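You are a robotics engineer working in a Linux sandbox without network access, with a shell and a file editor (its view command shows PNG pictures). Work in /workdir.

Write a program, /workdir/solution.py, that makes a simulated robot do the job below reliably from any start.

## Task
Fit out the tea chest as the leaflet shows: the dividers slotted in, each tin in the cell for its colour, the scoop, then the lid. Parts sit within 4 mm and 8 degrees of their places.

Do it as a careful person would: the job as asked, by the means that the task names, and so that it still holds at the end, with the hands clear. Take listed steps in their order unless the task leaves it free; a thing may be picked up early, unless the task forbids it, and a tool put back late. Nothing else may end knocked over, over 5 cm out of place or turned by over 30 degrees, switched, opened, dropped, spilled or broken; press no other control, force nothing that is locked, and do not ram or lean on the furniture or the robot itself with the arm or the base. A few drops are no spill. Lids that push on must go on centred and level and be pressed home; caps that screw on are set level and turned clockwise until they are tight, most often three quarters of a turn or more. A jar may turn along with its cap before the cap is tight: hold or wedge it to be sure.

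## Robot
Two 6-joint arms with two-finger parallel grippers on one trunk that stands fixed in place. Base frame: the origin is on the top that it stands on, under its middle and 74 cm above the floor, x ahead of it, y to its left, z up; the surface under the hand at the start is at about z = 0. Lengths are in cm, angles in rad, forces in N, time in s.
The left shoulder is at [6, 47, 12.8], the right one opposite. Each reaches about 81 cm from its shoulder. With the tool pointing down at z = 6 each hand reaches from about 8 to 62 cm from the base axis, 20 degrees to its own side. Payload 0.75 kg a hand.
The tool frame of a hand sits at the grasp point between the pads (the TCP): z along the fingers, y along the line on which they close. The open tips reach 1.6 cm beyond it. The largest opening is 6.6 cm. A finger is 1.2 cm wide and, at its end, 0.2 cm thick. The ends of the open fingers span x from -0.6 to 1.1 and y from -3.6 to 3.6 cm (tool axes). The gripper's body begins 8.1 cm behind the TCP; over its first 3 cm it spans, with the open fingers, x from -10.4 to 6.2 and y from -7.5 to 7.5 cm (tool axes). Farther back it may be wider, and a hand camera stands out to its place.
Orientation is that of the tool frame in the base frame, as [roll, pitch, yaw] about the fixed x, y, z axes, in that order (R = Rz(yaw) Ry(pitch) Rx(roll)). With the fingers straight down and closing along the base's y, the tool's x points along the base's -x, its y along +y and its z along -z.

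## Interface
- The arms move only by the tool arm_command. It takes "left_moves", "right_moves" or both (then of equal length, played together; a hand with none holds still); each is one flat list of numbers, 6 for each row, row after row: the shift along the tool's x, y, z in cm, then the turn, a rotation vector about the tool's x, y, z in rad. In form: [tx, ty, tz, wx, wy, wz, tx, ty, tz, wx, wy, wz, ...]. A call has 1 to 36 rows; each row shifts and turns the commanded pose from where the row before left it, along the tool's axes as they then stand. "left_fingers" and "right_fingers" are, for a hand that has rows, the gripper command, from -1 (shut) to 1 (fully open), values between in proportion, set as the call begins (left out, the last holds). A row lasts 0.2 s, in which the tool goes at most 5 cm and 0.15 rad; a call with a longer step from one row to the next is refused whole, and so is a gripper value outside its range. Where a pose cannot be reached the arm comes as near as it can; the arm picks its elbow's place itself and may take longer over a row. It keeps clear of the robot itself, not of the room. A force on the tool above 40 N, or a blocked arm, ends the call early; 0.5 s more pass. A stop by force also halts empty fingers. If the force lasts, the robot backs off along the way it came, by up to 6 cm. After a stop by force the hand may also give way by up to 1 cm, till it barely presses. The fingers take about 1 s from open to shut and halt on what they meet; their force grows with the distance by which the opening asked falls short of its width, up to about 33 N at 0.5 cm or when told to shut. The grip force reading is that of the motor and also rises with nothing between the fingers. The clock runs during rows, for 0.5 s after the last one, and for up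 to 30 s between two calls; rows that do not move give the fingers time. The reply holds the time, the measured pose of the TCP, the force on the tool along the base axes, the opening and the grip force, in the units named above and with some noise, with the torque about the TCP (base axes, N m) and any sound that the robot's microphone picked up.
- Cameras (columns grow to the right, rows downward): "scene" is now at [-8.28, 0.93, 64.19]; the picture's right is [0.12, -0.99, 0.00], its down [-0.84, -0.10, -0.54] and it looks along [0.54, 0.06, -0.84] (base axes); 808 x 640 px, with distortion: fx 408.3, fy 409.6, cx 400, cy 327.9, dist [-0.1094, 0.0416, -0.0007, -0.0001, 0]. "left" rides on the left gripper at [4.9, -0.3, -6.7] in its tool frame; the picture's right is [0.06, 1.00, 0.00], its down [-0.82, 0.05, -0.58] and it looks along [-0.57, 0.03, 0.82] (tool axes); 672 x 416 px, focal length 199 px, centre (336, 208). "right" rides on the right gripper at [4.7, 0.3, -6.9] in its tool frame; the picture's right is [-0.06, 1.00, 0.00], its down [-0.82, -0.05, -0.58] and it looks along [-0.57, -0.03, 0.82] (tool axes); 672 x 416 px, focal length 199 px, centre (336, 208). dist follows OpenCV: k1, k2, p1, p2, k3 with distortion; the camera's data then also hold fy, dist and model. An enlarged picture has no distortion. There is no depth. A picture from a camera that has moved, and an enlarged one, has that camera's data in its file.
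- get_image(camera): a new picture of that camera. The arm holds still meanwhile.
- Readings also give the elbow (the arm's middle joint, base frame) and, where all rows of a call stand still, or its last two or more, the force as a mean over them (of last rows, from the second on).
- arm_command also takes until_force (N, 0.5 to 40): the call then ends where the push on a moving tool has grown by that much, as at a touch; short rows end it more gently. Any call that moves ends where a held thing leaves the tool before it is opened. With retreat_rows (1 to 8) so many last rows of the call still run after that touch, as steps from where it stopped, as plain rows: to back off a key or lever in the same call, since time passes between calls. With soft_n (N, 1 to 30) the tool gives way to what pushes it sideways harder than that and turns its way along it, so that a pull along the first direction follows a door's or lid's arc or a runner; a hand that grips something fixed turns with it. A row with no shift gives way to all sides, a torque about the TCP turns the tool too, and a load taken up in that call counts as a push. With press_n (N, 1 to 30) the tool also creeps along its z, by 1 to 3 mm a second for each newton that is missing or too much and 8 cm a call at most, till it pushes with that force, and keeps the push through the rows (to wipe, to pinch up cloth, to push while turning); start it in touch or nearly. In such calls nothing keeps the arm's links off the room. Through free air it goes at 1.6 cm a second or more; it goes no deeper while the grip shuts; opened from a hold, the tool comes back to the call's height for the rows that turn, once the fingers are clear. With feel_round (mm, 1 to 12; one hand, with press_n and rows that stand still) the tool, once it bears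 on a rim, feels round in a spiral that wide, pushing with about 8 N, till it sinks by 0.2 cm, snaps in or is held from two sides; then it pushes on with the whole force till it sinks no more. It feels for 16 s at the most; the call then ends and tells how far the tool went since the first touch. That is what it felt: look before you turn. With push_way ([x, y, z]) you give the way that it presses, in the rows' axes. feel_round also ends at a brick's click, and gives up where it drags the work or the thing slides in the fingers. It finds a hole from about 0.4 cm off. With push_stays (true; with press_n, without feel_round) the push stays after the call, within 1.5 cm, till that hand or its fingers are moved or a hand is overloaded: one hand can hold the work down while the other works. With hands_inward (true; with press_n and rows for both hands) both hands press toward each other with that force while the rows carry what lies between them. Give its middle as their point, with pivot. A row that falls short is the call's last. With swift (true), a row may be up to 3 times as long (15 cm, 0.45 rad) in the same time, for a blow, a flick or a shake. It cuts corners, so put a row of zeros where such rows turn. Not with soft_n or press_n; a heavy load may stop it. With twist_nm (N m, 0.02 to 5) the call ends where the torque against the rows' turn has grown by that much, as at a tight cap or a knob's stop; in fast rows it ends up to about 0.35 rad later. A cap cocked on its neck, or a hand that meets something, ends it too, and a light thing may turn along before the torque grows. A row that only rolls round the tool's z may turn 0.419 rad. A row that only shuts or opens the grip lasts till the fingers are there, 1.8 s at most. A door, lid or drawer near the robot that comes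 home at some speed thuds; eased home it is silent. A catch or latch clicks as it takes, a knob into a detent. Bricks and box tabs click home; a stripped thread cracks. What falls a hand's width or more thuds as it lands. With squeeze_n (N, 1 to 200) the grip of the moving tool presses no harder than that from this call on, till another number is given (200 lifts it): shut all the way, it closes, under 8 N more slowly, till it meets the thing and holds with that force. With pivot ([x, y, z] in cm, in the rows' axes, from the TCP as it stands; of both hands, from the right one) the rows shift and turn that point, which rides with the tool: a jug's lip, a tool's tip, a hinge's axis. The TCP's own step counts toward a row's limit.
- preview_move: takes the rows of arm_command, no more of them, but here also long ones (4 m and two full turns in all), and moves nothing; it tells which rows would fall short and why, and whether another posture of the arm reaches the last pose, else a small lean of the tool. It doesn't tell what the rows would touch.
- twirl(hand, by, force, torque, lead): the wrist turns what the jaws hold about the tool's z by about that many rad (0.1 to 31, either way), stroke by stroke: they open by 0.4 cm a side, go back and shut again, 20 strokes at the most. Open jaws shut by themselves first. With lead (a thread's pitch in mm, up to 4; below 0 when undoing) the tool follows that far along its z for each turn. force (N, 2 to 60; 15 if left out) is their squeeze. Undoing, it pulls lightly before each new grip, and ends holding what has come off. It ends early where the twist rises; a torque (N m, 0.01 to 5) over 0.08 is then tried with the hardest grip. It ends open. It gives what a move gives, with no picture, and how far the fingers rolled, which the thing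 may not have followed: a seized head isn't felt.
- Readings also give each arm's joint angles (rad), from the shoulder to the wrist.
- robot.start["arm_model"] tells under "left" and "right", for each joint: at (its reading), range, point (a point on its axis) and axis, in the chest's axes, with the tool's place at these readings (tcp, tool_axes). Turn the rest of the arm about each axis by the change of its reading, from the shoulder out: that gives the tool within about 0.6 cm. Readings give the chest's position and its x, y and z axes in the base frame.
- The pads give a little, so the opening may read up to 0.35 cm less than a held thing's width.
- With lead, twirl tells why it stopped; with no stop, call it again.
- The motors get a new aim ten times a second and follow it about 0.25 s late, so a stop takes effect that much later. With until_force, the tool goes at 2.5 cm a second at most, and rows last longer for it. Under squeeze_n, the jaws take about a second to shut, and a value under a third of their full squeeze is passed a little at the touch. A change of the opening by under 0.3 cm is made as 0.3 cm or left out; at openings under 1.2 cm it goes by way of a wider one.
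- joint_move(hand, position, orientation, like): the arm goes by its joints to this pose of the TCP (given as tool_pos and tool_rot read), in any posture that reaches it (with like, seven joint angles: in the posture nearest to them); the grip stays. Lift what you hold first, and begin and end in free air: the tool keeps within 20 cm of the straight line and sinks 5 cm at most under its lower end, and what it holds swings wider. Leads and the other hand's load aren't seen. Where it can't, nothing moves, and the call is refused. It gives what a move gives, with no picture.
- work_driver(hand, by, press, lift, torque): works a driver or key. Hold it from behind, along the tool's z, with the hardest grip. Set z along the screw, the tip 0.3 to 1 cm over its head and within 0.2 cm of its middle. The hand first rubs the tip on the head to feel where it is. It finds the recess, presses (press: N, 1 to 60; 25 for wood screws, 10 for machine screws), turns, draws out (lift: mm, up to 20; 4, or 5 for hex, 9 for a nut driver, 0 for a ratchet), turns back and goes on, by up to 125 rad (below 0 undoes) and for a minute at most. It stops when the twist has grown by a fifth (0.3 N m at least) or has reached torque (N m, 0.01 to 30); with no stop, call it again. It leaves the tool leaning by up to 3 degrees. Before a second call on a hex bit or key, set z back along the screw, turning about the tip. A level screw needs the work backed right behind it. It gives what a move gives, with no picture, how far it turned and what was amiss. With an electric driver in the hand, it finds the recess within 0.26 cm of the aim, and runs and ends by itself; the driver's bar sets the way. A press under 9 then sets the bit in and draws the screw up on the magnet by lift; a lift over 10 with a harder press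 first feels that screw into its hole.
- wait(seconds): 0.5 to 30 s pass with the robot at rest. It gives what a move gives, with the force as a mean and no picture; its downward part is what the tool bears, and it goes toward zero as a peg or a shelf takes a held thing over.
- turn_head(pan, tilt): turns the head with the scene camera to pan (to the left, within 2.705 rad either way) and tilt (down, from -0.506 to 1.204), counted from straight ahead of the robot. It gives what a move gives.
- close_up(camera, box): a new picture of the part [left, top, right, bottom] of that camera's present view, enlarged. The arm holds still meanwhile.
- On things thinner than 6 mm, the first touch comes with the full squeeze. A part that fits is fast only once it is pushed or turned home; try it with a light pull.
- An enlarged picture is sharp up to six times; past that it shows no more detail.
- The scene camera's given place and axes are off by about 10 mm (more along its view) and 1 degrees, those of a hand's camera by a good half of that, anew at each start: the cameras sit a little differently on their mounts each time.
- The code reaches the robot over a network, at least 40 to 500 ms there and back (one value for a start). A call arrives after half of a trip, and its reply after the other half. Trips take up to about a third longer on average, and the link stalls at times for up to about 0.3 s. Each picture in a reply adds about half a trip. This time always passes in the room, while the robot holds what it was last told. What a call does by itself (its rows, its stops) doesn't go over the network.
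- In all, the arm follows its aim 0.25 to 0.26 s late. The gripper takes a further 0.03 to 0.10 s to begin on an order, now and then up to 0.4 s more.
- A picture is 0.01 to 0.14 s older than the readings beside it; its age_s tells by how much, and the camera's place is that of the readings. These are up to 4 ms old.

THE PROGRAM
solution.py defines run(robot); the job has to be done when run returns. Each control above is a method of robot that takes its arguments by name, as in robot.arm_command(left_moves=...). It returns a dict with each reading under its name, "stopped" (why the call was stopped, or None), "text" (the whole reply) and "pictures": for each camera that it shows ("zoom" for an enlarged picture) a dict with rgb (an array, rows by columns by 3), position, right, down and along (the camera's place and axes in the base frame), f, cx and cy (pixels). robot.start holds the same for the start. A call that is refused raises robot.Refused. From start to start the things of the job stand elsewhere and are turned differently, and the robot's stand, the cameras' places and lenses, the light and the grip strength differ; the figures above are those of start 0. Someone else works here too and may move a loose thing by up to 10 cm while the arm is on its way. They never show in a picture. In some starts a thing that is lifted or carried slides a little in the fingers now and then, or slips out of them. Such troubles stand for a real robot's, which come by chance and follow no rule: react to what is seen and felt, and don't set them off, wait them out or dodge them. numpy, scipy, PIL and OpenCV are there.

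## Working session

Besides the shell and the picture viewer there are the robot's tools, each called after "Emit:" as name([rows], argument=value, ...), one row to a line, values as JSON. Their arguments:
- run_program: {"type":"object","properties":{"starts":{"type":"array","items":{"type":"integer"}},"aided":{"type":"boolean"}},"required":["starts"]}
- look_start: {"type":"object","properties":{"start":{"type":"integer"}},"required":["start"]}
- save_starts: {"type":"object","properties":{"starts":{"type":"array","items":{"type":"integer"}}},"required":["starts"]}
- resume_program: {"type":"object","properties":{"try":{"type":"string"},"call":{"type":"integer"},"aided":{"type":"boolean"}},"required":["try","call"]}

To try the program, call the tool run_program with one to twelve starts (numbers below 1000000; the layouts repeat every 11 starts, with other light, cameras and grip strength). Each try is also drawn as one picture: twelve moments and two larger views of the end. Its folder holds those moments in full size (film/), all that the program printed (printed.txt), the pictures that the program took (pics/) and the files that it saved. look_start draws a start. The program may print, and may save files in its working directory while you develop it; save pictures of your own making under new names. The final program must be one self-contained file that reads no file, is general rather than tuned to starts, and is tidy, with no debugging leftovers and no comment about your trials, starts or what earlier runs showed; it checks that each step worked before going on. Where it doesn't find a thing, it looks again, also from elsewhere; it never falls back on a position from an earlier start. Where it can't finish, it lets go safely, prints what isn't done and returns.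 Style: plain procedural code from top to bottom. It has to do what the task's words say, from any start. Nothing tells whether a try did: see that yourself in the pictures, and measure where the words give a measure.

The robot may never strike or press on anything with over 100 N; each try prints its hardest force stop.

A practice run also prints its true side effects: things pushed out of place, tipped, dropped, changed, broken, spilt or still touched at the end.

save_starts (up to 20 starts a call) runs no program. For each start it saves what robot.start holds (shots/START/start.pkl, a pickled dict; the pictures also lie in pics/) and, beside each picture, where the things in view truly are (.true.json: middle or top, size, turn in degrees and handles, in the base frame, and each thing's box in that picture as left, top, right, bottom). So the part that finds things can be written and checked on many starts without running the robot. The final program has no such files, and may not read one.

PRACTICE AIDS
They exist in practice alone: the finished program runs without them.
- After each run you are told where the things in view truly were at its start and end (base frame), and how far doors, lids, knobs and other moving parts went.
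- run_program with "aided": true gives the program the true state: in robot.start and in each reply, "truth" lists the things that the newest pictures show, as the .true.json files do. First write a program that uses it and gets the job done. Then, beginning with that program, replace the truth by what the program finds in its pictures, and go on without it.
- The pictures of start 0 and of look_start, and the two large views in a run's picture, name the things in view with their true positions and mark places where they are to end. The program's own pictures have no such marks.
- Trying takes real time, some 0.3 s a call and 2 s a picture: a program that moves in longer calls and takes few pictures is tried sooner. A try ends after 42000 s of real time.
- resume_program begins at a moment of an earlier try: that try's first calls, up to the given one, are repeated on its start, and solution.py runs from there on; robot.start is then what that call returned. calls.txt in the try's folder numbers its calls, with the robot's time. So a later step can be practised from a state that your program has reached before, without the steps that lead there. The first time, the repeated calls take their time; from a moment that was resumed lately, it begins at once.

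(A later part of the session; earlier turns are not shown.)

```bash
cd /workdir && cat src/5_survey.py src/6_plan.py
```

```text
# ---------------------------------------------------------------- keeping track of the parts

HEAD_PANS, HEAD_TILT = (0.15, 0.6, -0.4), 1.0


def new_world(robot):
    """All parts, not yet found; fixtures are what else the arms must keep clear of."""
    world = SimpleNamespace(robot=robot, arms=[new_arm(robot, name) for name in ("left", "right")],
                            lenses=robot.start["pictures"], head=np.eye(4), scene_fix=np.eye(4), pan=None,
                            calibrated=False)
    world.chest, stand, rest = (new_part(kind, kind) for kind in ("chest", "stand", "rest"))
    world.shorts = [new_part("short divider", "short") for _ in STAND_SLOTS]
    world.long = new_part("long divider", "long")
    world.scoop, world.lid = new_part("scoop", "scoop", "brown"), new_part("lid", "lid")
    world.tins = [new_part(colour + " tin", "tin", colour) for colour in CELLS]
    for divider, y in zip(world.shorts, STAND_SLOTS):
        divider.base, divider.seat = stand, at(0, y, 1.2)
    world.long.base, world.long.seat = rest, at(-0.25, 0, 1.2)
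    world.parts = [world.chest, stand, rest, world.lid, world.scoop, *world.tins, *world.shorts, world.long]
    solids = [cylinder(0, 0, 5.5, (0, 2)), cylinder(0, 0, 3.2, (0, 62))]
    for arm in world.arms:
        x, y = arm.points[1][:2]
        solids += [cylinder(x, y, 11.3, (0, 1)), cylinder(x, y, 6.5, (0, 14)), box((x - 22, x), (y - 6, y + 6), (0, 4))]
    world.fixtures = [posed(new_part("robot", "robot", "black", solids), at())]
    return world


def group_at(world, part, pose):
    """The part and what stands in it, as they would be with the part at this pose."""
    return [posed(part, pose)] + [posed(other, pose @ other.seat) for other in world.parts if other.base is part]


def set_pose(world, part, pose):
    part.pose = pose
    for other in world.parts:
        if other.base is part:
            other.pose = None if pose is None else pose @ other.seat


def others_than(world, *parts):
    """The parts with known poses, but for these and what stands in them."""
    return [other for other in world.parts
            if other.pose is not None and not any(part is other or part is other.base for part in parts)]


def enlarged(world, camera, pose, around):
    """The view of a camera that stands at pose, or the part of it around some points."""
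    lens = world.lenses[camera]
    size = np.array(lens["rgb"].shape[1::-1])
    low, high = np.zeros(2), size
    if around is not None:
        matrix = np.array([[lens["f"], 0, lens["cx"]], [0, lens.get("fy", lens["f"]), lens["cy"]], [0, 0, 1]])
        pixels = cv2.projectPoints(apply(inv(pose), around), np.zeros(3), np.zeros(3), matrix,
                                   np.array(lens.get("dist", np.zeros(5)), float))[0][:, 0]
        half = np.minimum(np.maximum(np.ptp(pixels, axis=0) / 2 + 0.03 * lens["f"], size / 10), size / 2)
        middle = np.clip((pixels.min(0) + pixels.max(0)) / 2, half, size - half)
        low, high = middle - half, middle + half
    return new_picture(world.robot.close_up(camera=camera, box=[int(v) for v in (*low, *high)])["pictures"]["zoom"])


def scene_picture(world, around=None):
    picture = enlarged(world, "scene", world.head @ world.scene_fix, around)
    world.head, picture.pose = picture.pose, picture.pose @ world.scene_fix
    for hull in sum([arm_hulls(arm) for arm in world.arms], []):
        paint(picture, picture.blind, hull, 0.3 * picture.focal / 60)
    return picture


def hand_picture(world, arm):
    picture = new_picture(world.robot.get_image(camera=arm.name)["pictures"][arm.name])
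    q = solve(arm, picture.pose @ inv(arm.mount), arm.q)
    arm.q = arm.q if q is None else q
    picture.pose = hand_pose(arm) @ arm.eye
    for hull in finger_hulls(arm.gap):
        paint(picture, picture.blind, apply(hand_pose(arm), hull), 2)
    return picture


def side_picture(world, arm, around):
    """What a parked hand's camera sees of the other hand's work."""
    pose = hand_pose(arm) @ arm.eye if arm.post is None else arm.post
    picture = enlarged(world, arm.name, pose, around)
    picture.pose = pose
    for hull in arm_hulls(other_arm(world, arm)) + [apply(pose @ inv(arm.eye), hull) for hull in finger_hulls(arm.gap)]:
        paint(picture, picture.blind, hull, picture.focal / 300)
    return picture


def other_arm(world, arm):
    return world.arms[arm is world.arms[0]]


def find(world, picture, tones, part):
    """Looks for one free-standing part in the whole view and, if it is there, measures it enlarged."""
    set_pose(world, part, None)
    others, hidden = others_than(world), picture.blind.copy()
    for other in others + world.fixtures:
        for shape, (low, high) in other.solids:
            corners = grid(*zip(low, np.minimum(high, [99, 99, 30])))
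            if shape == "cylinder":
                middle = (low + high) / 2 * [1, 1, 0]
                corners = np.vstack([apply(at(*middle, yaw), (corners - middle) * [0.75, 0.75, 1]) for yaw in (0, 0.79)])
            paint(picture, hidden, apply(other.pose, corners), 1)
    match, tries = likeness(tones, part.colour), []
    doubt = np.array([1, 1, 0.2, 0, 0, 0.06 * (part.kind != "tin")])
    if part.kind == "chest" and not world.calibrated:
        doubt = np.array([1, 1, 1.5, 0.015, 0.015, 0.06])
    for pose in candidates(picture, match, hidden, group_at(world, part, at()), 6):
        pose = pose @ at(yaw=np.pi * (part.kind == "chest" and pose[0, 0] < 0))
        motion, quality = fit([picture], group_at(world, part, pose), others, pose, doubt, (1, 0.3))
        cover = coverage(picture, match * (1 - hidden), group_at(world, part, motion @ pose), others)[0]
        tries.append((quality * np.clip(cover, 0, 0.5), motion @ pose))
        dbg('  try', part.name, pose[:2, 3], 'q %.2f cover %.2f' % (quality, cover))  #DBG
        if quality > 0.85 and cover > 0.45:
            break
    tries.sort(key=lambda one: -one[0])
    closer = []
    for score, pose in tries[:3]:
        if score > max(0.15, 0.75 * tries[0][0]):
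            zoom = scene_picture(world, np.vstack([corners_of(one, one.pose) for one in group_at(world, part, pose)]))
            motion, quality = fit([zoom], group_at(world, part, pose), others, pose, doubt * 0.5)
            closer.append((quality * score ** 0.5, quality, motion @ pose, zoom))
    _, quality, pose, zoom = max(closer, key=lambda one: one[0], default=(0, 0, None, None))
    dbg('found' if quality > 0.3 else 'NOT found', part.name, pose is None or dbg_pose(pose), '%.2f/%.2f' % (tries[0][0] if tries else 0, quality))  #DBG
    if quality < 0.3:
        return
    set_pose(world, part, on_table(pose) if world.calibrated else pose)
    if part.kind == "rest" and world.long.base is part:
        dbg('  notches', notch_contrast(zoom, world.long.pose, 1), notch_contrast(zoom, world.long.pose, -1))  #DBG
        if notch_contrast(zoom, world.long.pose, 1) > notch_contrast(zoom, world.long.pose, -1):
            set_pose(world, part, part.pose @ at(yaw=np.pi))


def whole_view(world):
    picture = scene_picture(world)
    return picture, picture.tones - table_tone(picture)


def survey(world, parts):
    """Finds these parts with the arms parked, turning the head for any that do not show."""
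    park(world, world.arms)
    for part in parts:
        set_pose(world, part, None)
    for pan in HEAD_PANS:
        if pan != world.pan:
            world.robot.turn_head(pan=pan, tilt=HEAD_TILT)
            world.pan = pan
        picture, tones = whole_view(world)
        if len(world.fixtures) == 1:
            world.fixtures += filter(None, [find_leaflet(picture, tones)])
        for part in parts:
            if part.pose is None:
                find(world, picture, tones, part)
        if all(part.pose is not None for part in parts):
            break
    if world.pan != HEAD_PANS[0]:
        world.robot.turn_head(pan=HEAD_PANS[0], tilt=HEAD_TILT)
        world.pan = HEAD_PANS[0]
        whole_view(world)
        if world.calibrated:
            register_scene(world)


def displaced(world):
    """The parts on the table that are not known, or that the scene camera no longer sees in their places."""
    picture, tones = whole_view(world)
    parts = []
    for part in world.parts:
        if part.base is None and part is not world.chest and all(arm.held is not part for arm in world.arms):
            cover, seen = (0, 1) if part.pose is None else coverage(
                picture, likeness(tones, part.colour), group_at(world, part, part.pose), others_than(world, part))
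            if seen > 0.6 and cover < 0.15:
                dbg('  displaced', part.name, '%.2f %.2f' % (cover, seen))  #DBG
                parts.append(part)
    return parts


def registration(world, picture, spreads):
    """The correction to a far camera's pose that makes it see the chest where the hands know it to be."""
    chest = world.chest
    motion, quality = fit([picture], [chest], [part for part in others_than(world) if part is not chest],
                          chest.pose, np.array([1.5, 1.5, 1.5, 0.015, 0.015, 0.02]), spreads)
    if quality < 0.35:
        raise Trouble("a camera does not see the chest clearly")
    return inv(motion)


def register_scene(world):
    for spreads in ((1, 1, 0.3, 0.1), (0.1,)):
        zoom = scene_picture(world, corners_of(world.chest, world.chest.pose))
        world.scene_fix = inv(world.head) @ registration(world, zoom, spreads) @ zoom.pose


def register_parked(world, arm):
    """Readies a parked hand's camera to watch the chest from the side."""
    if arm.post is None:
        zoom = side_picture(world, arm, corners_of(world.chest, world.chest.pose))
        arm.post = registration(world, zoom, (1, 1, 0.3, 0.1)) @ zoom.pose


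# Views of the chest for calibration: ahead of it, to the arm's side, height, turn inward and lean.
VIEWS = ((-1, 6, 15, 0.0, 0.0), (-7, 7, 13, -0.2, 0.4), (-3, 3, 12, 0.7, 0.25), (0, 13, 12, 1.6, 0.35),
         (2, 13, 16, 1.1, -0.15), (-3, 9, 12, 0.3, -0.15), (-9, 15, 15, 0.5, 0.1))


def gather_views(world, arm):
    """Pictures of the chest from several poses of the hand, each with its joint readings."""
    side, views = np.sign(arm.points[1][1]), []
    for ahead, aside, height, turn, lean in VIEWS:
        x, y = world.chest.pose[:2, 3]
        poses = [downward(x + ahead, y + side * (aside + more), height, -side * turn, lean) for more in range(0, 16, 2)]
        for pose in poses:
            q = joints_for(arm, pose, bend=0.6)
            if q is not None and min(room_for(world, arm, q, OPEN)) > 3:
                travel(world, arm, pose, OPEN)
                views.append(SimpleNamespace(arm=arm, picture=hand_picture(world, arm), q=arm.q))
                break
    park(world, [arm])
    if len(views) < 4:
        raise Trouble("the %s hand cannot get a view of the chest" % arm.name)
    arm.eye, contrast = fit_fingers([view.picture for view in views], OPEN, arm.eye)
    dbg(arm.name, 'eye', arm.eye[:3, 3], 'contrast %.2f' % contrast)  #DBG
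    if contrast < 0.3:
        raise Trouble("the %s camera does not show its fingers" % arm.name)
    for view in views:
        view.picture.pose, view.picture.blind = arm.eye, 0 * view.picture.blind
        for hull in finger_hulls(OPEN):
            paint(view.picture, view.picture.blind, hull, 3)
    return views


def calibrate(world):
    """Finds each arm's joint offsets, and the chest's true place, from views of the chest."""
    chest, views = world.chest, gather_views(world, world.arms[0]) + gather_views(world, world.arms[1])
    guess, fix = on_table(chest.pose), world.arms[0].fix
    doubt = np.array([2, 2, 0.03] + 2 * ([0.02] * 3 + [0.05] * 3 + [0.12] * 3 + [0.012] * 3))

    def adopt(state):
        values = state * doubt
        chest.pose = guess @ at(*values[:2], 0, values[2])
        for arm, own in zip(world.arms, values[3:].reshape(2, 12)):
            arm.offset, arm.fix = own[:6], fix @ twist(own[6:])

    def misses(state, good):
        adopt(state)
        errors = [change_of(inv(hand_pose(view.arm, view.q)) @ chest.pose @ view.hand) for view in good]
        return np.r_[np.ravel(errors / np.repeat([0.08, 0.004], 3)), state]

    state = np.zeros(len(doubt))
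    adopt(state)
    for reach, spreads in (((1.3, 0.055), (1, 1, 0.3, 0.1)), ((0.4, 0.015), (1, 0.3))):
        for view in views:
            hand = hand_pose(view.arm, view.q)
            view.picture.pose = hand @ view.arm.eye
            motion, view.quality = fit([view.picture], [chest], [], hand, np.repeat(reach, 3), spreads)
            view.hand = inv(motion @ chest.pose) @ hand
        good = [view for view in views if view.quality > 0.5]
        if any(sum(view.arm is arm for view in good) < 2 for arm in world.arms):
            raise Trouble("the hand cameras do not see the chest clearly")
        state = least_squares(misses, state, args=(good,), loss="soft_l1").x
        adopt(state)
        dbg('calib', len(good), dbg_pose(chest.pose), 'rms', misses(state, good)[:6 * len(good)].reshape(-1, 6).std(0) * np.repeat([0.08, 0.23], 3))  #DBG
    for arm in world.arms: dbg(arm.name, 'offset', np.degrees(arm.offset), 'fix', dbg_pose(arm.fix))  #DBG
    world.calibrated = True
    register_scene(world)
# ---------------------------------------------------------------- choosing hand and grasp

# For each kind of part: its width between the fingers, their opening to take it and to let it go,
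# and the turns about its upright that leave it the same.
WIDTH = {"short": 0.4, "long": 0.4, "tin": 4.4, "scoop": 1.3, "lid": 2.36}
TAKE = {"short": 2.6, "long": 3.0, "tin": 6.2, "scoop": 3.4, "lid": 5.0}
LEAVE = {"short": 1.8, "long": 1.8, "tin": 5.1, "scoop": 2.0, "lid": 4.5}
TURNS = {"short": (0, np.pi), "long": (0,), "tin": np.arange(24) * np.pi / 12, "scoop": (0,), "lid": (0, np.pi)}


def opening_for(world, part):
    return LEAVE[part.kind] + 0.2 if part.base is world.chest else TAKE[part.kind]


def grasps_for(part):
    """Poses of the hand in the part's frame, each with a cost for its lean."""
    spots = {"short": [(-0.95, 1.9, 0), (-2.7, 1.9, 0)], "tin": [(0, 4.3, 0)],
             "long": [(x, 1.9, yaw) for x in (-LONG_SEAT, 5.2 - LONG_SEAT) for yaw in (0, np.pi)],
             "scoop": [(-2.1, 0.6, yaw) for yaw in (0, np.pi)],
             "lid": [(0, 3.6, yaw) for yaw in np.arange(12) * np.pi / 12]}[part.kind]
    best = 0.17 if part.kind == "short" else 0
    return [(4 * (lean - best) ** 2 + 0.3 * abs(x) * (part.kind == "short"), downward(x, 0, z, yaw, lean) @ at(z=-1.6))
            for x, z, yaw in spots for lean in (0, 0.17, -0.17, 0.33, -0.33, 0.45, 0.56)]


def posture_cost(arm, pose, rise):
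    """How awkward the arm is at a pose and on the way up from it; also its joint angles there."""
    q = joints_for(arm, pose, bend=0.5)
    above = None if q is None else joints_for(arm, at(z=rise) @ pose, q, 0.36)
    if above is None:
        return np.inf, q
    return 4 * max(1 - above[2], 0) ** 2 + 0.06 * q[5] ** 2 + 0.2 * q[3] ** 2 + 4 * max(q[4] - 1.9, 0), q


def best_turn(world, arm, part, pose, grasp, opening, rise):
    """The least cost of holding the part at a pose, and the turn of the part that gives it."""
    options = [(*posture_cost(arm, pose @ at(yaw=turn) @ grasp, rise), turn) for turn in TURNS[part.kind]]
    best = (np.inf, 0)
    for cost, q, turn in sorted(options, key=lambda option: option[0]):
        if cost >= best[0]:
            break
        fingers, body = room_for(world, arm, q, opening, [part])
        above = joints_for(arm, at(z=9) @ hand_pose(arm, q), q)
        if above is not None:
            body = min(body, room_for(world, arm, above, opening, [part])[1])
        if fingers > 0.03 and body > 0.4:
            best = min(best, (cost + 3 * max(0.6 - fingers, 0) + 0.5 * max(2.5 - body, 0), turn))
    return best


def choose(world, part, start, goal):
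    """The easiest way for one hand to move the part between two poses, or None."""
    best = None
    for arm in world.arms:
        arm.drift, arm.sure = np.eye(4), False
        for cost, grasp in sorted(grasps_for(part), key=lambda option: option[0]):
            if best is not None and cost >= best.cost:
                break
            rise = {"lid": 4, "tin": 8, "scoop": 8}.get(part.kind, 6)
            leaving, leave_turn = best_turn(world, arm, part, goal, grasp, LEAVE[part.kind], rise)
            if best is None and leaving < np.inf or best is not None and cost + leaving < best.cost:
                taking, take_turn = best_turn(world, arm, part, start, grasp, opening_for(world, part), 4.5)
                if cost + leaving + taking < (np.inf if best is None else best.cost):
                    best = SimpleNamespace(cost=cost + leaving + taking, arm=arm, hold=at(yaw=take_turn) @ grasp,
                                           turn=at(yaw=leave_turn - take_turn))
    return best


def free_spots(world, part):
    """Where the part could wait for the other hand: what it would stand in, and its pose there."""
    chest = world.chest
    if part.kind == "short":
        taken = [other.seat[1, 3] for other in world.shorts if other.base is chest]
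        return [(chest, at(0, y, FLOOR)) for y in GROOVES if all(abs(y - other) > 1 for other in taken)]
    spots = []
    for x, y, yaw in grid((14, 19, 24, 30, 36, 42), (0, -6, 6, -12, 12), (0, np.pi / 2)) if part.kind != "long" else ():
        outline_points = grid(*[np.linspace(low, high, 9) for low, high in part.bounds.T[:2]], (2.5,))
        if room_around(world, apply(at(x, y, 0, yaw), outline_points), [part]) > 2.4:
            spots.append((None, at(x, y, 0, yaw)))
    return spots


def plan(world, part, seat):
    """The next move of the part toward its seat in the chest: direct, or to where the other hand reaches."""
    goal = world.chest.pose @ seat
    move = choose(world, part, part.pose, goal)
    if move is not None:
        return move, world.chest, seat @ move.turn
    relays = []
    for base, spot in free_spots(world, part):
        middle = spot if base is None else base.pose @ spot
        first = choose(world, part, part.pose, middle)
        second = first and choose(world, part, middle, goal)
        if second:
            relays.append((first.cost + second.cost, first, base, spot @ first.turn))
        if len(relays) == 3:
            break
    if not relays:
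        raise Trouble("no hand can take the %s to its place" % part.name)
    return min(relays, key=lambda relay: relay[0])[1:]
```

```bash
cd /workdir && cat src/7_handle.py src/9_run.py src/dbg.py; cat build.py; cat dev/sum.py
```

```text
# ---------------------------------------------------------------- taking and placing

# Heights of a part's underside over the chest's: where it hangs free of all else, where it is lined
# up, and the stages of its way down.
FREE = {"short": 5.3, "long": 5.3, "tin": 7.6, "scoop": 7.6, "lid": 7.6}
MOUTH = {"short": 5.3, "long": 5.3, "tin": 5.35, "scoop": 5.5, "lid": 6.3}
STAGES = {"short": (4.5,), "long": (3.8, 2.1), "tin": (3.8,), "scoop": (3.8,), "lid": ()}
# How far beyond each stage the hand aims, and by how much the part may stay short of it.
DEPTHS = {"short": (0.1, 0.22), "long": (0.1, 0.22), "tin": (-0.2, 1.1), "scoop": (-0.2, 0.7), "lid": (-0.05, 0.45)}
# How exactly each corner is lined up, along the chest's axes.
SLACK = {"short": (0.042, 0.09, 0.09), "long": (0.08, 0.06, 0.12), "tin": (0.1, 0.1, 0.1),
         "scoop": (0.1, 0.1, 0.4), "lid": (0.1, 0.1, 0.25)}
# How far a part may be from its last measured place in the fingers, and how far if it has slid (tool axes).
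GRIP_DOUBT = {"tin": (0.2, 0.1, 0.2, 0.004, 0.01, 0), "scoop": (0.2, 0.1, 0.2, 0.004, 0.015, 0.03),
              "short": (0.3, 0.1, 0.3, 0.02, 0.05, 0.03), "long": (0.3, 0.1, 0.3, 0.02, 0.05, 0.03),
              "lid": (0.2, 0.2, 0.3, 0.02, 0.04, 0.04)}
SLID_DOUBT = (0.9, 0.3, 0.9, 0.04, 0.18, 0.08)


def held_pose(arm):
    return hand_pose(arm) @ arm.grip


def misplacement(part, pose, goal):
    """How far each corner of the part's underside is from where it should be."""
    if part.kind == "tin":
        points = [[0, 0, 0], [0, 0, 3]]
    else:
        points = grid(*part.bounds.T[:2], (0,))
    return apply(pose, points) - apply(goal, points)


def watch_chest(world, arm):
    """Measures the chest with the two far cameras and the hand against the chest; gives all three pictures."""
    chest = world.chest
    held = [] if arm.held is None else [posed(arm.held, held_pose(arm))]
    around = np.vstack([corners_of(part, part.pose) for part in [chest] + held])
    firm = [chest] + [part for part in world.shorts + [world.long] if part.base is chest]
    still, far = [part for part in world.parts if part.pose is not None and all(part is not one for one in firm)] + held, []
    for picture in (side_picture(world, other_arm(world, arm), around), scene_picture(world, around)):
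        doubt = np.array([0.15, 0.15, 0.03, 0.001, 0.001, 0.006])
        motion, quality = fit([picture], firm, still, chest.pose, doubt, (1, 0.3))
        if quality > 0.45:
            far.append((picture, motion @ chest.pose))
    if not far:
        raise Trouble("the chest is not where it was")
    set_pose(world, chest, on_table(far[0][1]))
    for picture, seen in far:
        picture.pose = chest.pose @ inv(seen) @ picture.pose
    view = hand_picture(world, arm)
    hand = hand_pose(arm)
    motion, quality = fit([view], firm, still, hand, np.repeat([0.25, 0.008], 3), (1, 0.3))
    if quality < 0.5 and not arm.sure:
        motion, quality = fit([view], firm, still, hand, np.repeat([0.8, 0.025], 3))
    if quality < 0.35 and not arm.sure:
        raise Trouble("the chest is not where it was")
    if quality > 0.5 or not arm.sure:
        arm.drift, view.pose, arm.sure = inv(motion) @ arm.drift, inv(motion) @ view.pose, True
    return [view] + [picture for picture, _ in far]


def measure_grip(world, arm, pictures):
    """Measures how the held part sits in the fingers."""
    part, hand = arm.held, hand_pose(arm)
    scene = pictures, [posed(part, hand @ arm.grip)], others_than(world), hand @ at(z=1.4)
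    motion, quality = fit(*scene, np.array(GRIP_DOUBT[part.kind]), (1, 0.3))
    if quality < 0.55:
        wider = fit(*scene, np.array(SLID_DOUBT), (1, 1, 0.3, 0.1))
        if wider[1] > quality + 0.08:
            motion, quality = wider
    if quality < 0.3:
        raise Trouble("the %s is not in the fingers as it should be" % part.name)
    arm.grip = inv(hand) @ motion @ hand @ arm.grip


def sight(world, arm, part, reach, least):
    """Measures a part with the hand's camera, and the hand's height by it; least is the match that it needs."""
    if part.base is world.chest:
        watch_chest(world, arm)
        return
    whole, view = part.base or part, hand_picture(world, arm)
    doubt = np.array([reach, reach, 0.1 + reach / 3, 0.003, 0.003, 0.06 * reach * (part.kind != "tin")])
    motion, quality = fit([view], group_at(world, whole, whole.pose), others_than(world, whole), whole.pose, doubt)
    if quality < least:
        raise Trouble("the %s is not where it was" % part.name)
    arm.drift = at(z=-(motion @ whole.pose)[2, 3]) @ arm.drift
    set_pose(world, whole, on_table(motion @ whole.pose))


def holds(arm, part):
    return max(WIDTH[part.kind] - 0.38, 0.15) < arm.gap < WIDTH[part.kind] + 0.3


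def pick(world, arm, part, hold, least):
    """Takes the part; hold is the hand's pose in the part's frame."""
    top = max(corners_of(part, part.pose)[:, 2].max(), FREE[part.kind] - 0.5 if part.base is world.chest else 0)
    rise = top + 0.8 - apply(part.pose @ hold, [0, 0, 1.6])[2]
    park(world, [other_arm(world, arm)])
    travel(world, arm, at(z=rise + 2) @ part.pose @ hold, opening_for(world, part))
    register_parked(world, other_arm(world, arm))
    sight(world, arm, part, 0.8, least)
    for _ in range(5):
        settle(arm, at(z=rise) @ part.pose @ hold)
        sight(world, arm, part, 0.25, least - 0.08)
        error = change_of(inv(at(z=rise) @ part.pose @ hold) @ hand_pose(arm))
        dbg('  pick error', error[:3], np.degrees(error[3:]), 'at', part.pose[:2, 3], 'dz %.2f' % arm.drift[2, 3])  #DBG
        if norm(error[:3]) < 0.16 and norm(error[3:]) < 0.015:
            break
    if norm(error[:3]) > 0.45:
        raise Trouble("the hand does not come to rest over the " + part.name)
    glide(arm, need_joints(arm, part.pose @ hold, arm.aim))
    error = change_of(inv(part.pose @ hold) @ hand_pose(arm))
    dbg('  down error', error[:3], np.degrees(error[3:]))  #DBG
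    if norm(error[:3]) > 0.6:
        raise Trouble("the fingers met something beside the " + part.name)
    set_fingers(arm, 0)
    dbg('  gap', arm.gap, 'force', arm.reply[arm.name + '_grasp_force'], 'grip', dbg_pose(inv(hand_pose(arm)) @ part.pose))  #DBG
    if not holds(arm, part):
        set_fingers(arm, opening_for(world, part))
        raise Trouble("the fingers missed the " + part.name)
    grip = inv(hand_pose(arm)) @ part.pose
    arm.held, arm.grip = part, at(y=-apply(grip, apply(hold, [0, 0, 1.6]))[1]) @ grip
    depth = 4.5 if part.base is world.chest else 2.0
    part.pose = part.base = None
    lift(arm, depth)


def approach(arm, goal, run):
    """Settles the held part run above a pose and lowers it there."""
    hand = goal @ inv(arm.grip)
    settle(arm, hand, run)
    return misplacement(arm.held, held_pose(arm), goal)


def seen_error(world, arm, spot):
    """How far the held part is from a pose in the chest, by all cameras and in the chest's axes."""
    measure_grip(world, arm, watch_chest(world, arm))
    return misplacement(arm.held, inv(world.chest.pose) @ held_pose(arm), spot)


def line_up(world, arm, seat):
    """Brings the held part to the mouth of its seat."""
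    part = arm.held
    mouth = at(z=MOUTH[part.kind] - seat[2, 3]) @ seat
    run, slack = FREE[part.kind] - MOUTH[part.kind], np.array(SLACK[part.kind])
    seen_error(world, arm, mouth)
    approach(arm, world.chest.pose @ at(z=run + 0.4) @ mouth, 0)
    for attempt in range(5):
        error = seen_error(world, arm, mouth)
        dbg('  seen error', error[[0, -1]].ravel(), 'grip', dbg_pose(arm.grip))  #DBG
        if attempt and (np.abs(np.c_[error[:, :2], error[:, 2] - error[:, 2].mean()]) < slack * (0.8 + 0.2 * attempt)).all():
            break
        for again in range(4):
            error = approach(arm, world.chest.pose @ mouth, run) @ world.chest.pose[:3, :3]
            dbg('  read error', error[[0, -1]].ravel())  #DBG
            if (np.abs(error[:, :2]) < slack[:2] * (0.8 + 0.2 * again)).all():
                break


def lower(world, arm, seat):
    """Lowers the held part into its seat by stages. If it catches, gives how far off it is."""
    part = arm.held
    loose, (beyond, short) = part.kind in ("tin", "scoop"), DEPTHS[part.kind]
    for height in (*STAGES[part.kind], seat[2, 3]):
        stage = at(z=height - seat[2, 3]) @ seat
        for push in range(2 if loose else 3):
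            depth = held_pose(arm)[2, 3] - height + beyond
            if push == 0 and depth < 2:
                glide(arm, need_joints(arm, at(z=-depth) @ hand_pose(arm, arm.aim), arm.aim))
            else:
                lift(arm, -min(depth, 0.4) if push else -depth, 0.3)
            error = misplacement(part, inv(world.chest.pose) @ held_pose(arm), stage)
            felt = error  #DBG
            if not loose:
                error = seen_error(world, arm, stage)
            dbg('  stage %.1f' % height, 'felt', felt[[0, -1]].ravel(), 'seen', error[[0, -1]].ravel(), 'force', arm.reply[arm.name + '_wrist_force'])  #DBG
            if np.ptp(error[:, 2]) > 0.35 and height > seat[2, 3] and part.kind == "short":
                return error
            if error[:, 2].max() < (short if height == seat[2, 3] else min(short, 0.5)):
                break
        else:
            return error
    return None


def let_go(arm, base, seat):
    """Opens the fingers and draws them up clear of the part, which stays at seat in base or on the table."""
    part = arm.held
    set_fingers(arm, LEAVE[part.kind])
    part.base, part.seat, part.pose, arm.held = base, seat, seat if base is None else base.pose @ seat, None
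    rise = max(part.pose[2, 3] + part.bounds[1, 2], FREE[part.kind]) + 0.8
    lift(arm, rise - apply(hand_pose(arm, arm.aim), [0, 0, 1.6])[2])


def set_down(world, arm, spot):
    """Puts the held part down on the table."""
    travel(world, arm, at(z=2) @ spot @ inv(arm.grip))
    settle(arm, at(z=0.9) @ spot @ inv(arm.grip))
    slide(arm, at(z=-0.3) @ spot @ inv(arm.grip), 0.2)
    let_go(arm, None, spot)


def insert(world, arm, seat):
    """Puts the held part at a seat in the chest, lets go and checks that it sits there."""
    part, chest = arm.held, world.chest
    park(world, [other_arm(world, arm)])
    travel(world, arm, at(z=FREE[part.kind] + 1.5 - seat[2, 3]) @ chest.pose @ seat @ inv(arm.grip))
    register_parked(world, other_arm(world, arm))
    aim = at(y=-0.05 * (part.kind == "long")) @ seat
    for _ in range(6):
        line_up(world, arm, aim)
        error = lower(world, arm, seat)
        if error is None:
            break
        if part.kind == "short":
            aim = at(x=0.03 * np.sign(seat[0, 0] * (error[0, 2] - error[-1, 2]))) @ aim
        lift(arm, MOUTH[part.kind] + 0.6 - corners_of(part, hand_pose(arm, arm.aim) @ arm.grip)[:, 2].min())
    else:
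        raise Trouble("the %s does not go into its place" % part.name)
    let_go(arm, chest, seat)
    pictures = watch_chest(world, arm)
    play = {"tin": 0.15, "scoop": 0.25, "lid": 0.15}.get(part.kind, 0.04)
    doubt = np.array([play, play, 0.3, 0.015, 0.015, 0.1 * play * (part.kind != "tin")])
    motion, quality = fit(pictures, [part], others_than(world, part), part.pose, doubt, (1, 0.3))
    error = change_of(inv(part.pose) @ motion @ part.pose)
    dbg('PLACED', part.name, 'q %.2f' % quality, error[:3], np.degrees(error[3:]))  #DBG
    if quality < 0.3 or norm(error[:3] * [1, 1, 0.5 if part.kind == "scoop" else 1]) > 0.38 or norm(error[3:]) > 0.1:
        part.seat, part.pose = inv(chest.pose) @ motion @ part.pose, motion @ part.pose
        raise Trouble("the %s does not sit in its place" % part.name)
# ---------------------------------------------------------------- the job

def holder(world, part):
    return next((arm for arm in world.arms if arm.held is part), None)


def back_away(world):
    """Draws the hands up and parks them after a failed step; notes what they no longer hold."""
    reply = world.robot.wait(seconds=1.5)
    for arm in world.arms:
        note(arm, reply, arm.command)
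        dbg('  back away', arm.name, arm.gap, arm.held and arm.held.name)  #DBG
        if arm.held is not None and not holds(arm, arm.held):
            print("the %s has slipped out of the fingers" % arm.held.name)
            arm.held = None
        height = apply(hand_pose(arm, arm.aim), carried_points(arm))[:, 2].min()
        if height < 6.5:
            lift(arm, 6.5 - height)
    park(world, world.arms)


def put(world, part, seat):
    """Brings one part to its seat in the chest, and tries again whenever a step fails."""
    failures, stale = 0, []
    while failures < 7:
        try:
            if stale:
                back_away(world)
                survey(world, [other for other in stale if holder(world, other) is None])
                stale = []
                dbg_truth(world, part)  #DBG
            if world.chest.pose is None:
                raise Trouble("the chest is not to be seen")
            arm = holder(world, part)
            if arm is None:
                moved = displaced(world)
                if moved:
                    survey(world, moved)
                if part.pose is None:
                    raise Trouble("the %s is not to be seen" % part.name)
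                t0 = time.process_time()  #DBG
                move, base, spot = plan(world, part, seat)
                dbg('PLAN', part.name, move.arm.name, 'cost %.2f' % move.cost, 'hold', dbg_pose(move.hold), 'to', dbg_pose(spot), '%.1fs' % (time.process_time() - t0))  #DBG
                arm = move.arm
                pick(world, arm, part, move.hold, 0.35 if failures else 0.55)
            if base is None:
                set_down(world, arm, spot)
            else:
                insert(world, arm, spot)
                if norm(spot[:3, 3] - seat[:3, 3]) < 0.1:
                    return
            failures += 0.5
        except (Trouble, world.robot.Refused) as trouble:
            print("trying again:", trouble)
            dbg('TROUBLE', trouble)  #DBG
            failures += 1
            stale = [world.chest] + [part.base or part] * (part.base is not world.chest)
    raise Trouble("the %s could not be put in its place" % part.name)


def prepare(robot):
    world = new_world(robot)
    survey(world, [world.chest])
    calibrate(world)
    survey(world, [part for part in world.parts if part.base is None and part is not world.chest])
    return world


def run(robot):
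    world, first = dbg_resume(robot)  #DBG
    world = world or prepare(robot)
    steps = [(part, at(0, y, FLOOR)) for part, y in zip(world.shorts, GROOVES)]
    steps.append((world.long, at(0, LONG_SEAT, FLOOR, np.pi / 2)))
    steps += [(tin, at(*CELLS[tin.colour], FLOOR)) for tin in world.tins]
    steps += [(world.scoop, at(0, SCOOP_SEAT, FLOOR)), (world.lid, at(0, 0, RIM))]
    try:
        for k, (part, seat) in list(enumerate(steps))[first:]:
            dbg_save(world, k)  #DBG
            put(world, part, seat)
    except Trouble as trouble:
        print(trouble)
        return
    park(world, world.arms)
import pickle, time, os, zlib
np.set_printoptions(precision=2, suppress=True, linewidth=200)
DBG = SimpleNamespace(n=0, last=None, save=True, robot=None, t=0.0, keep=[])
DBG.save = 'runs' in os.getcwd(); DBG.log = open('log.txt', 'w') if DBG.save else None
def dbg(*a): print('%5.0f' % DBG.t, *a, file=DBG.log, flush=True)
def dbg_draw(views, found):
    out = []; k = 0
    for e in views:
        im = e.picture.rgb.copy(); b = e.picture.blind > 0
        im[b] = im[b] * 0.7 + np.array([0, 0, 45])
        for q, g in zip(e.pixels, found[k:]): cv2.circle(im, (int(q[0] * 16), int(q[1] * 16)), 15, (0, 255, 0) if g else (255, 0, 0), -1, cv2.LINE_AA, 4)
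        k += len(e.pixels); out.append(im)
    h = max(i.shape[0] for i in out)
    return np.hstack([np.pad(i, ((0, h - i.shape[0]), (0, 0), (0, 0))) for i in out])
def dbg_fit(moving, views, found, change):
    DBG.n += 1; DBG.last = dbg_draw(views, found); name = moving[0].name.replace(' ', '_')
    if DBG.save:
        cv2.imwrite('f%03d_%s.jpg' % (DBG.n, name), DBG.last[..., ::-1], [1, 88])
        dbg('   fit', DBG.n, name, 'q %.2f n %d' % (np.mean(found), len(found)), change[:3], np.degrees(change[3:]))
def dbg_pose(T):
    e = np.degrees(Rotation.from_matrix(T[:3, :3]).as_euler('xyz'))
    return '(%.2f %.2f %.2f | %.1f %.1f %.1f)' % (*T[:3, 3], *e)
def dbg_save(world, k):
    robot = world.robot; t = robot.wait(seconds=0.5)['time_s']
    for o in [world] + world.arms: o.robot = None
    pickle.dump((world, k, t), open('state%02d.pkl' % k, 'wb'))
    for o in [world] + world.arms: o.robot = robot
def dbg_resume(robot):
    if robot.start['time_s'] < 1: return None, 0
    world, k, t = pickle.load(open('/workdir/resume.pkl', 'rb'))
    for o in [world] + world.arms: o.robot = robot
    for p in world.parts:
        f = new_part(p.name, p.kind, p.colour); p.solids, p.bounds = f.solids, f.bounds
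        for key, v in vars(f).items(): vars(p).setdefault(key, v)
    return world, k
def dbg_keep(pictures, moving, still, about, doubt, spreads):
    if not DBG.save: return
    ps = [dict(key=int(p.rgb.astype(int).sum()), pose=p.pose, focal=p.focal, centre=p.centre, blind=zlib.compress(p.blind.tobytes(), 1)) for p in pictures]
    slim = lambda parts: [(p.name, p.kind, p.colour, p.pose) for p in parts]
    with open('fits.pkl', 'ab') as f: pickle.dump((DBG.n + 1, ps, slim(moving), slim(still), about, doubt, spreads), f)

def dbg_truth(world, part):
    r = world.robot.get_image(camera='scene')
    for t in r.get('truth') or []:
        if all(w in t['name'] for w in part.name.split()): dbg('  TRUTH', t['name'], t['centre'], t.get('yaw'), t.get('tilt'))
import sys,glob,re
final='final' in sys.argv
text='\n\n'.join(open(f).read().strip('\n')+'\n' for f in sorted(glob.glob('src/[0-9]*.py')))
if final: text=''.join(l for l in text.splitlines(True) if '#DBG' not in l)
else: text=text.replace('#DBGHEAD',open('src/dbg.py').read())
open('solution.py','w').write(text)
print(len(text.splitlines()),'lines')
import sys,glob,re
for d in sorted(glob.glob('/workdir/runs/%s*'%sys.argv[1])):
    L=open(d+'/log.txt').read().split('\n'); out=[]; t0=None
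    for l in L:
        w=l.split()
        if len(w)<2: continue
        if w[1]=='PLAN': t0=int(w[0]); arm=('L' if ' left ' in l else 'R'); n=0
        if w[1]=='stage': n+=1
        if w[1]=='PLACED': out.append('%s%s:%d/%d'%(arm,w[2][:3],int(w[0])-t0,n))
        if w[1] in('TROUBLE','TRUTH','displaced','NOT','glide','route') : out.append('\n   ['+re.sub(' +',' ',l.strip())[:110]+']')
    print(d.split('/')[-1],' '.join(out))
```

Emit:
run_program(starts=[34,35,36], aided=true)

```text
start 34: the program ran to its end; ended at 748 s after 671 calls; force stops 0; side effects: none; picture: runs/022_start34/film.png
truly, at the start (base frame, cm): short divider middle [43.9, -25.1, 2.9], turned 5.0 degrees; short divider middle [44.2, -29.5, 2.9], turned 5.0 degrees; short divider middle [44.6, -33.9, 2.9], turned 5.0 degrees; short divider middle [44.9, -38.3, 2.9], turned 5.0 degrees; long divider middle [43.9, -4.4, 2.9], turned -84.0 degrees; black tea tin middle [22.5, 29.0, 3.1], turned 178.0 degrees; green tea tin middle [52.5, 17.2, 3.1], turned -175.0 degrees; red tea tin middle [32.5, 22.8, 3.1], turned 126.0 degrees; yellow tea tin middle [16.2, -6.9, 3.1], turned 7.0 degrees; blue tea tin middle [49.4, 26.1, 3.1], turned -155.0 degrees; white tea tin middle [31.6, 40.7, 3.1], turned 4.0 degrees; purple tea tin middle [18.7, 12.5, 3.1], turned 138.0 degrees; orange tea tin middle [41.4, 15.0, 3.1], turned 81.0 degrees; tea scoop middle [44.4, -19.0, 1.0], turned -90.0 degrees; chest lid middle [21.7, -31.4, 2.7], turned 168.0 degrees; tea chest middle [30.5, -5.0, 3.0], turned -90.0 degrees
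truly, at the end (base frame, cm): short divider middle [30.6, 2.8, 2.7], turned 0.0 degrees; short divider middle [30.6, -2.4, 2.7], turned 0.0 degrees; short divider middle [30.6, -7.6, 2.7], turned 0.0 degrees; short divider middle [30.6, -12.8, 2.7], turned 0.0 degrees; long divider middle [30.6, -2.8, 2.7], turned -90.0 degrees; black tea tin middle [33.2, 5.3, 4.1], turned 177.0 degrees; green tea tin middle [33.2, 0.0, 4.1], turned -178.0 degrees; red tea tin middle [33.1, -5.0, 4.1], turned 124.0 degrees; yellow tea tin middle [33.1, -10.2, 4.1], turned -39.0 degrees; blue tea tin middle [27.9, 5.5, 4.1], turned -168.0 degrees; white tea tin middle [27.9, 0.3, 4.1], turned -26.0 degrees; purple tea tin middle [28.0, -4.9, 4.1], turned 168.0 degrees; orange tea tin middle [28.0, -10.0, 4.1], turned 91.0 degrees; tea scoop middle [30.7, -15.3, 2.0], turned -91.0 degrees; chest lid middle [30.6, -5.0, 7.7], turned -90.0 degrees; divider stand middle [44.4, -32.0, 1.2], turned -87.0 degrees
trying again: the green tin is not where it was

start 35: the program ran to its end; ended at 745 s after 760 calls; force stops 0; side effects: none; picture: runs/022_start35/film.png
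truly, at the start (base frame, cm): short divider middle [43.9, -23.0, 2.9], turned 2.0 degrees; short divider middle [44.1, -27.4, 2.9], turned 2.0 degrees; short divider middle [44.3, -31.8, 2.9], turned 2.0 degrees; short divider middle [44.4, -36.2, 2.9], turned 2.0 degrees; long divider middle [40.7, 3.4, 2.9], turned -91.0 degrees; black tea tin middle [29.8, 28.9, 3.1], turned 162.0 degrees; green tea tin middle [9.2, 24.1, 3.1], turned 23.0 degrees; red tea tin middle [56.7, 31.1, 3.1], turned 34.0 degrees; yellow tea tin middle [30.0, 20.2, 3.1], turned -144.0 degrees; blue tea tin middle [16.3, 3.0, 3.1], turned -38.0 degrees; white tea tin middle [16.2, 14.8, 3.1], turned -43.0 degrees; purple tea tin middle [42.4, 27.9, 3.1], turned -16.0 degrees; orange tea tin middle [53.5, 41.2, 3.1], turned -69.0 degrees; tea scoop middle [43.9, -13.9, 1.0], turned -83.0 degrees; chest lid middle [24.1, -37.7, 2.7], turned 120.0 degrees; tea chest middle [30.5, 0.0, 3.0], turned -90.0 degrees
truly, at the end (base frame, cm): short divider middle [30.5, 7.8, 2.7], turned 0.0 degrees; short divider middle [30.5, 2.6, 2.7], turned 0.0 degrees; short divider middle [30.5, -2.6, 2.7], turned 0.0 degrees; short divider middle [30.6, -7.8, 2.7], turned 0.0 degrees; long divider middle [30.5, 2.2, 2.7], turned -90.0 degrees; black tea tin middle [33.2, 10.5, 4.1], turned 162.0 degrees; green tea tin middle [33.1, 5.3, 4.1], turned 55.0 degrees; red tea tin middle [33.3, 0.0, 4.1], turned 9.0 degrees; yellow tea tin middle [33.3, -5.3, 4.1], turned -128.0 degrees; blue tea tin middle [27.9, 10.5, 4.1], turned -8.0 degrees; white tea tin middle [27.9, 5.2, 4.1], turned -13.0 degrees; purple tea tin middle [27.9, 0.0, 4.1], turned -32.0 degrees; orange tea tin middle [28.2, -4.9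, 4.1], turned -100.0 degrees; tea scoop middle [30.4, -10.1, 2.0], turned -90.0 degrees; chest lid middle [24.1, -37.7, 2.7], turned 120.0 degrees; divider stand middle [44.1, -29.7, 1.2], turned -89.0 degrees
trying again: the scoop does not sit in its place
trying again: stopped in row 6 (right hand): the held thing left the tool; the commanded pose is now the measured one
the scoop has slipped out of the fingers
trying again: the scoop is not to be seen
trying again: the scoop is not to be seen
trying again: the scoop is not to be seen
trying again: the scoop is not to be seen
trying again: the scoop is not to be seen
the scoop could not be put in its place

start 36: the program ran to its end; ended at 864 s after 764 calls; force stops 0; side effects: tc chest is still touched; tc orange is still touched; picture: runs/022_start36/film.png
truly, at the start (base frame, cm): short divider middle [47.9, -24.7, 2.9], turned -31.0 degrees; short divider middle [45.7, -28.5, 2.9], turned -31.0 degrees; short divider middle [43.4, -32.2, 2.9], turned -31.0 degrees; short divider middle [41.1, -36.0, 2.9], turned -31.0 degrees; long divider middle [44.3, -2.5, 2.9], turned -110.0 degrees; black tea tin middle [41.0, 33.8, 3.1], turned -142.0 degrees; green tea tin middle [20.3, 33.1, 3.1], turned -126.0 degrees; red tea tin middle [28.6, 36.2, 3.1], turned 77.0 degrees; yellow tea tin middle [10.1, 19.6, 3.1], turned 44.0 degrees; blue tea tin middle [24.6, 15.2, 3.1], turned -36.0 degrees; white tea tin middle [35.2, 23.4, 3.1], turned -37.0 degrees; purple tea tin middle [36.9, 14.9, 3.1], turned 13.0 degrees; orange tea tin middle [10.3, 7.4, 3.1], turned 148.0 degrees; tea scoop middle [16.6, -9.4, 1.0], turned -152.0 degrees; chest lid middle [24.9, -38.5, 2.7],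 turned -73.0 degrees; tea chest middle [30.5, -5.0, 3.0], turned -90.0 degrees
truly, at the end (base frame, cm): short divider middle [30.6, -12.8, 2.7], turned 0.0 degrees; short divider middle [30.6, -7.6, 2.7], turned 0.0 degrees; short divider middle [30.5, -2.4, 2.7], turned 0.0 degrees; short divider middle [30.5, 2.8, 2.7], turned 0.0 degrees; long divider middle [30.5, -2.8, 2.7], turned -90.0 degrees; black tea tin middle [33.1, 5.4, 4.1], turned -170.0 degrees; green tea tin middle [33.2, 0.2, 4.1], turned -125.0 degrees; red tea tin middle [33.1, -5.0, 4.1], turned 59.0 degrees; yellow tea tin middle [33.1, -10.1, 4.1], turned 76.0 degrees; blue tea tin middle [27.8, 5.4, 4.1], turned -16.0 degrees; white tea tin middle [28.0, 0.3, 4.1], turned -34.0 degrees; purple tea tin middle [27.8, -5.0, 4.1], turned 12.0 degrees; orange tea tin middle [28.1, -9.9, 4.1], turned 56.0 degrees; tea scoop middle [30.7, -15.5, 2.0], turned -90.0 degrees; chest lid middle [24.9, -38.5, 2.7], turned -73.0 degrees; tea chest middle [30.5, -5.0, 3.0], turned -90.0 degrees
trying again: the scoop does not sit in its place
trying again: the fingers met something beside the scoop
trying again: the fingers met something beside the scoop
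trying again: the fingers met something beside the scoop
trying again: the fingers met something beside the scoop
trying again: the fingers met something beside the scoop
trying again: the fingers met something beside the scoop
the scoop could not be put in its place
```

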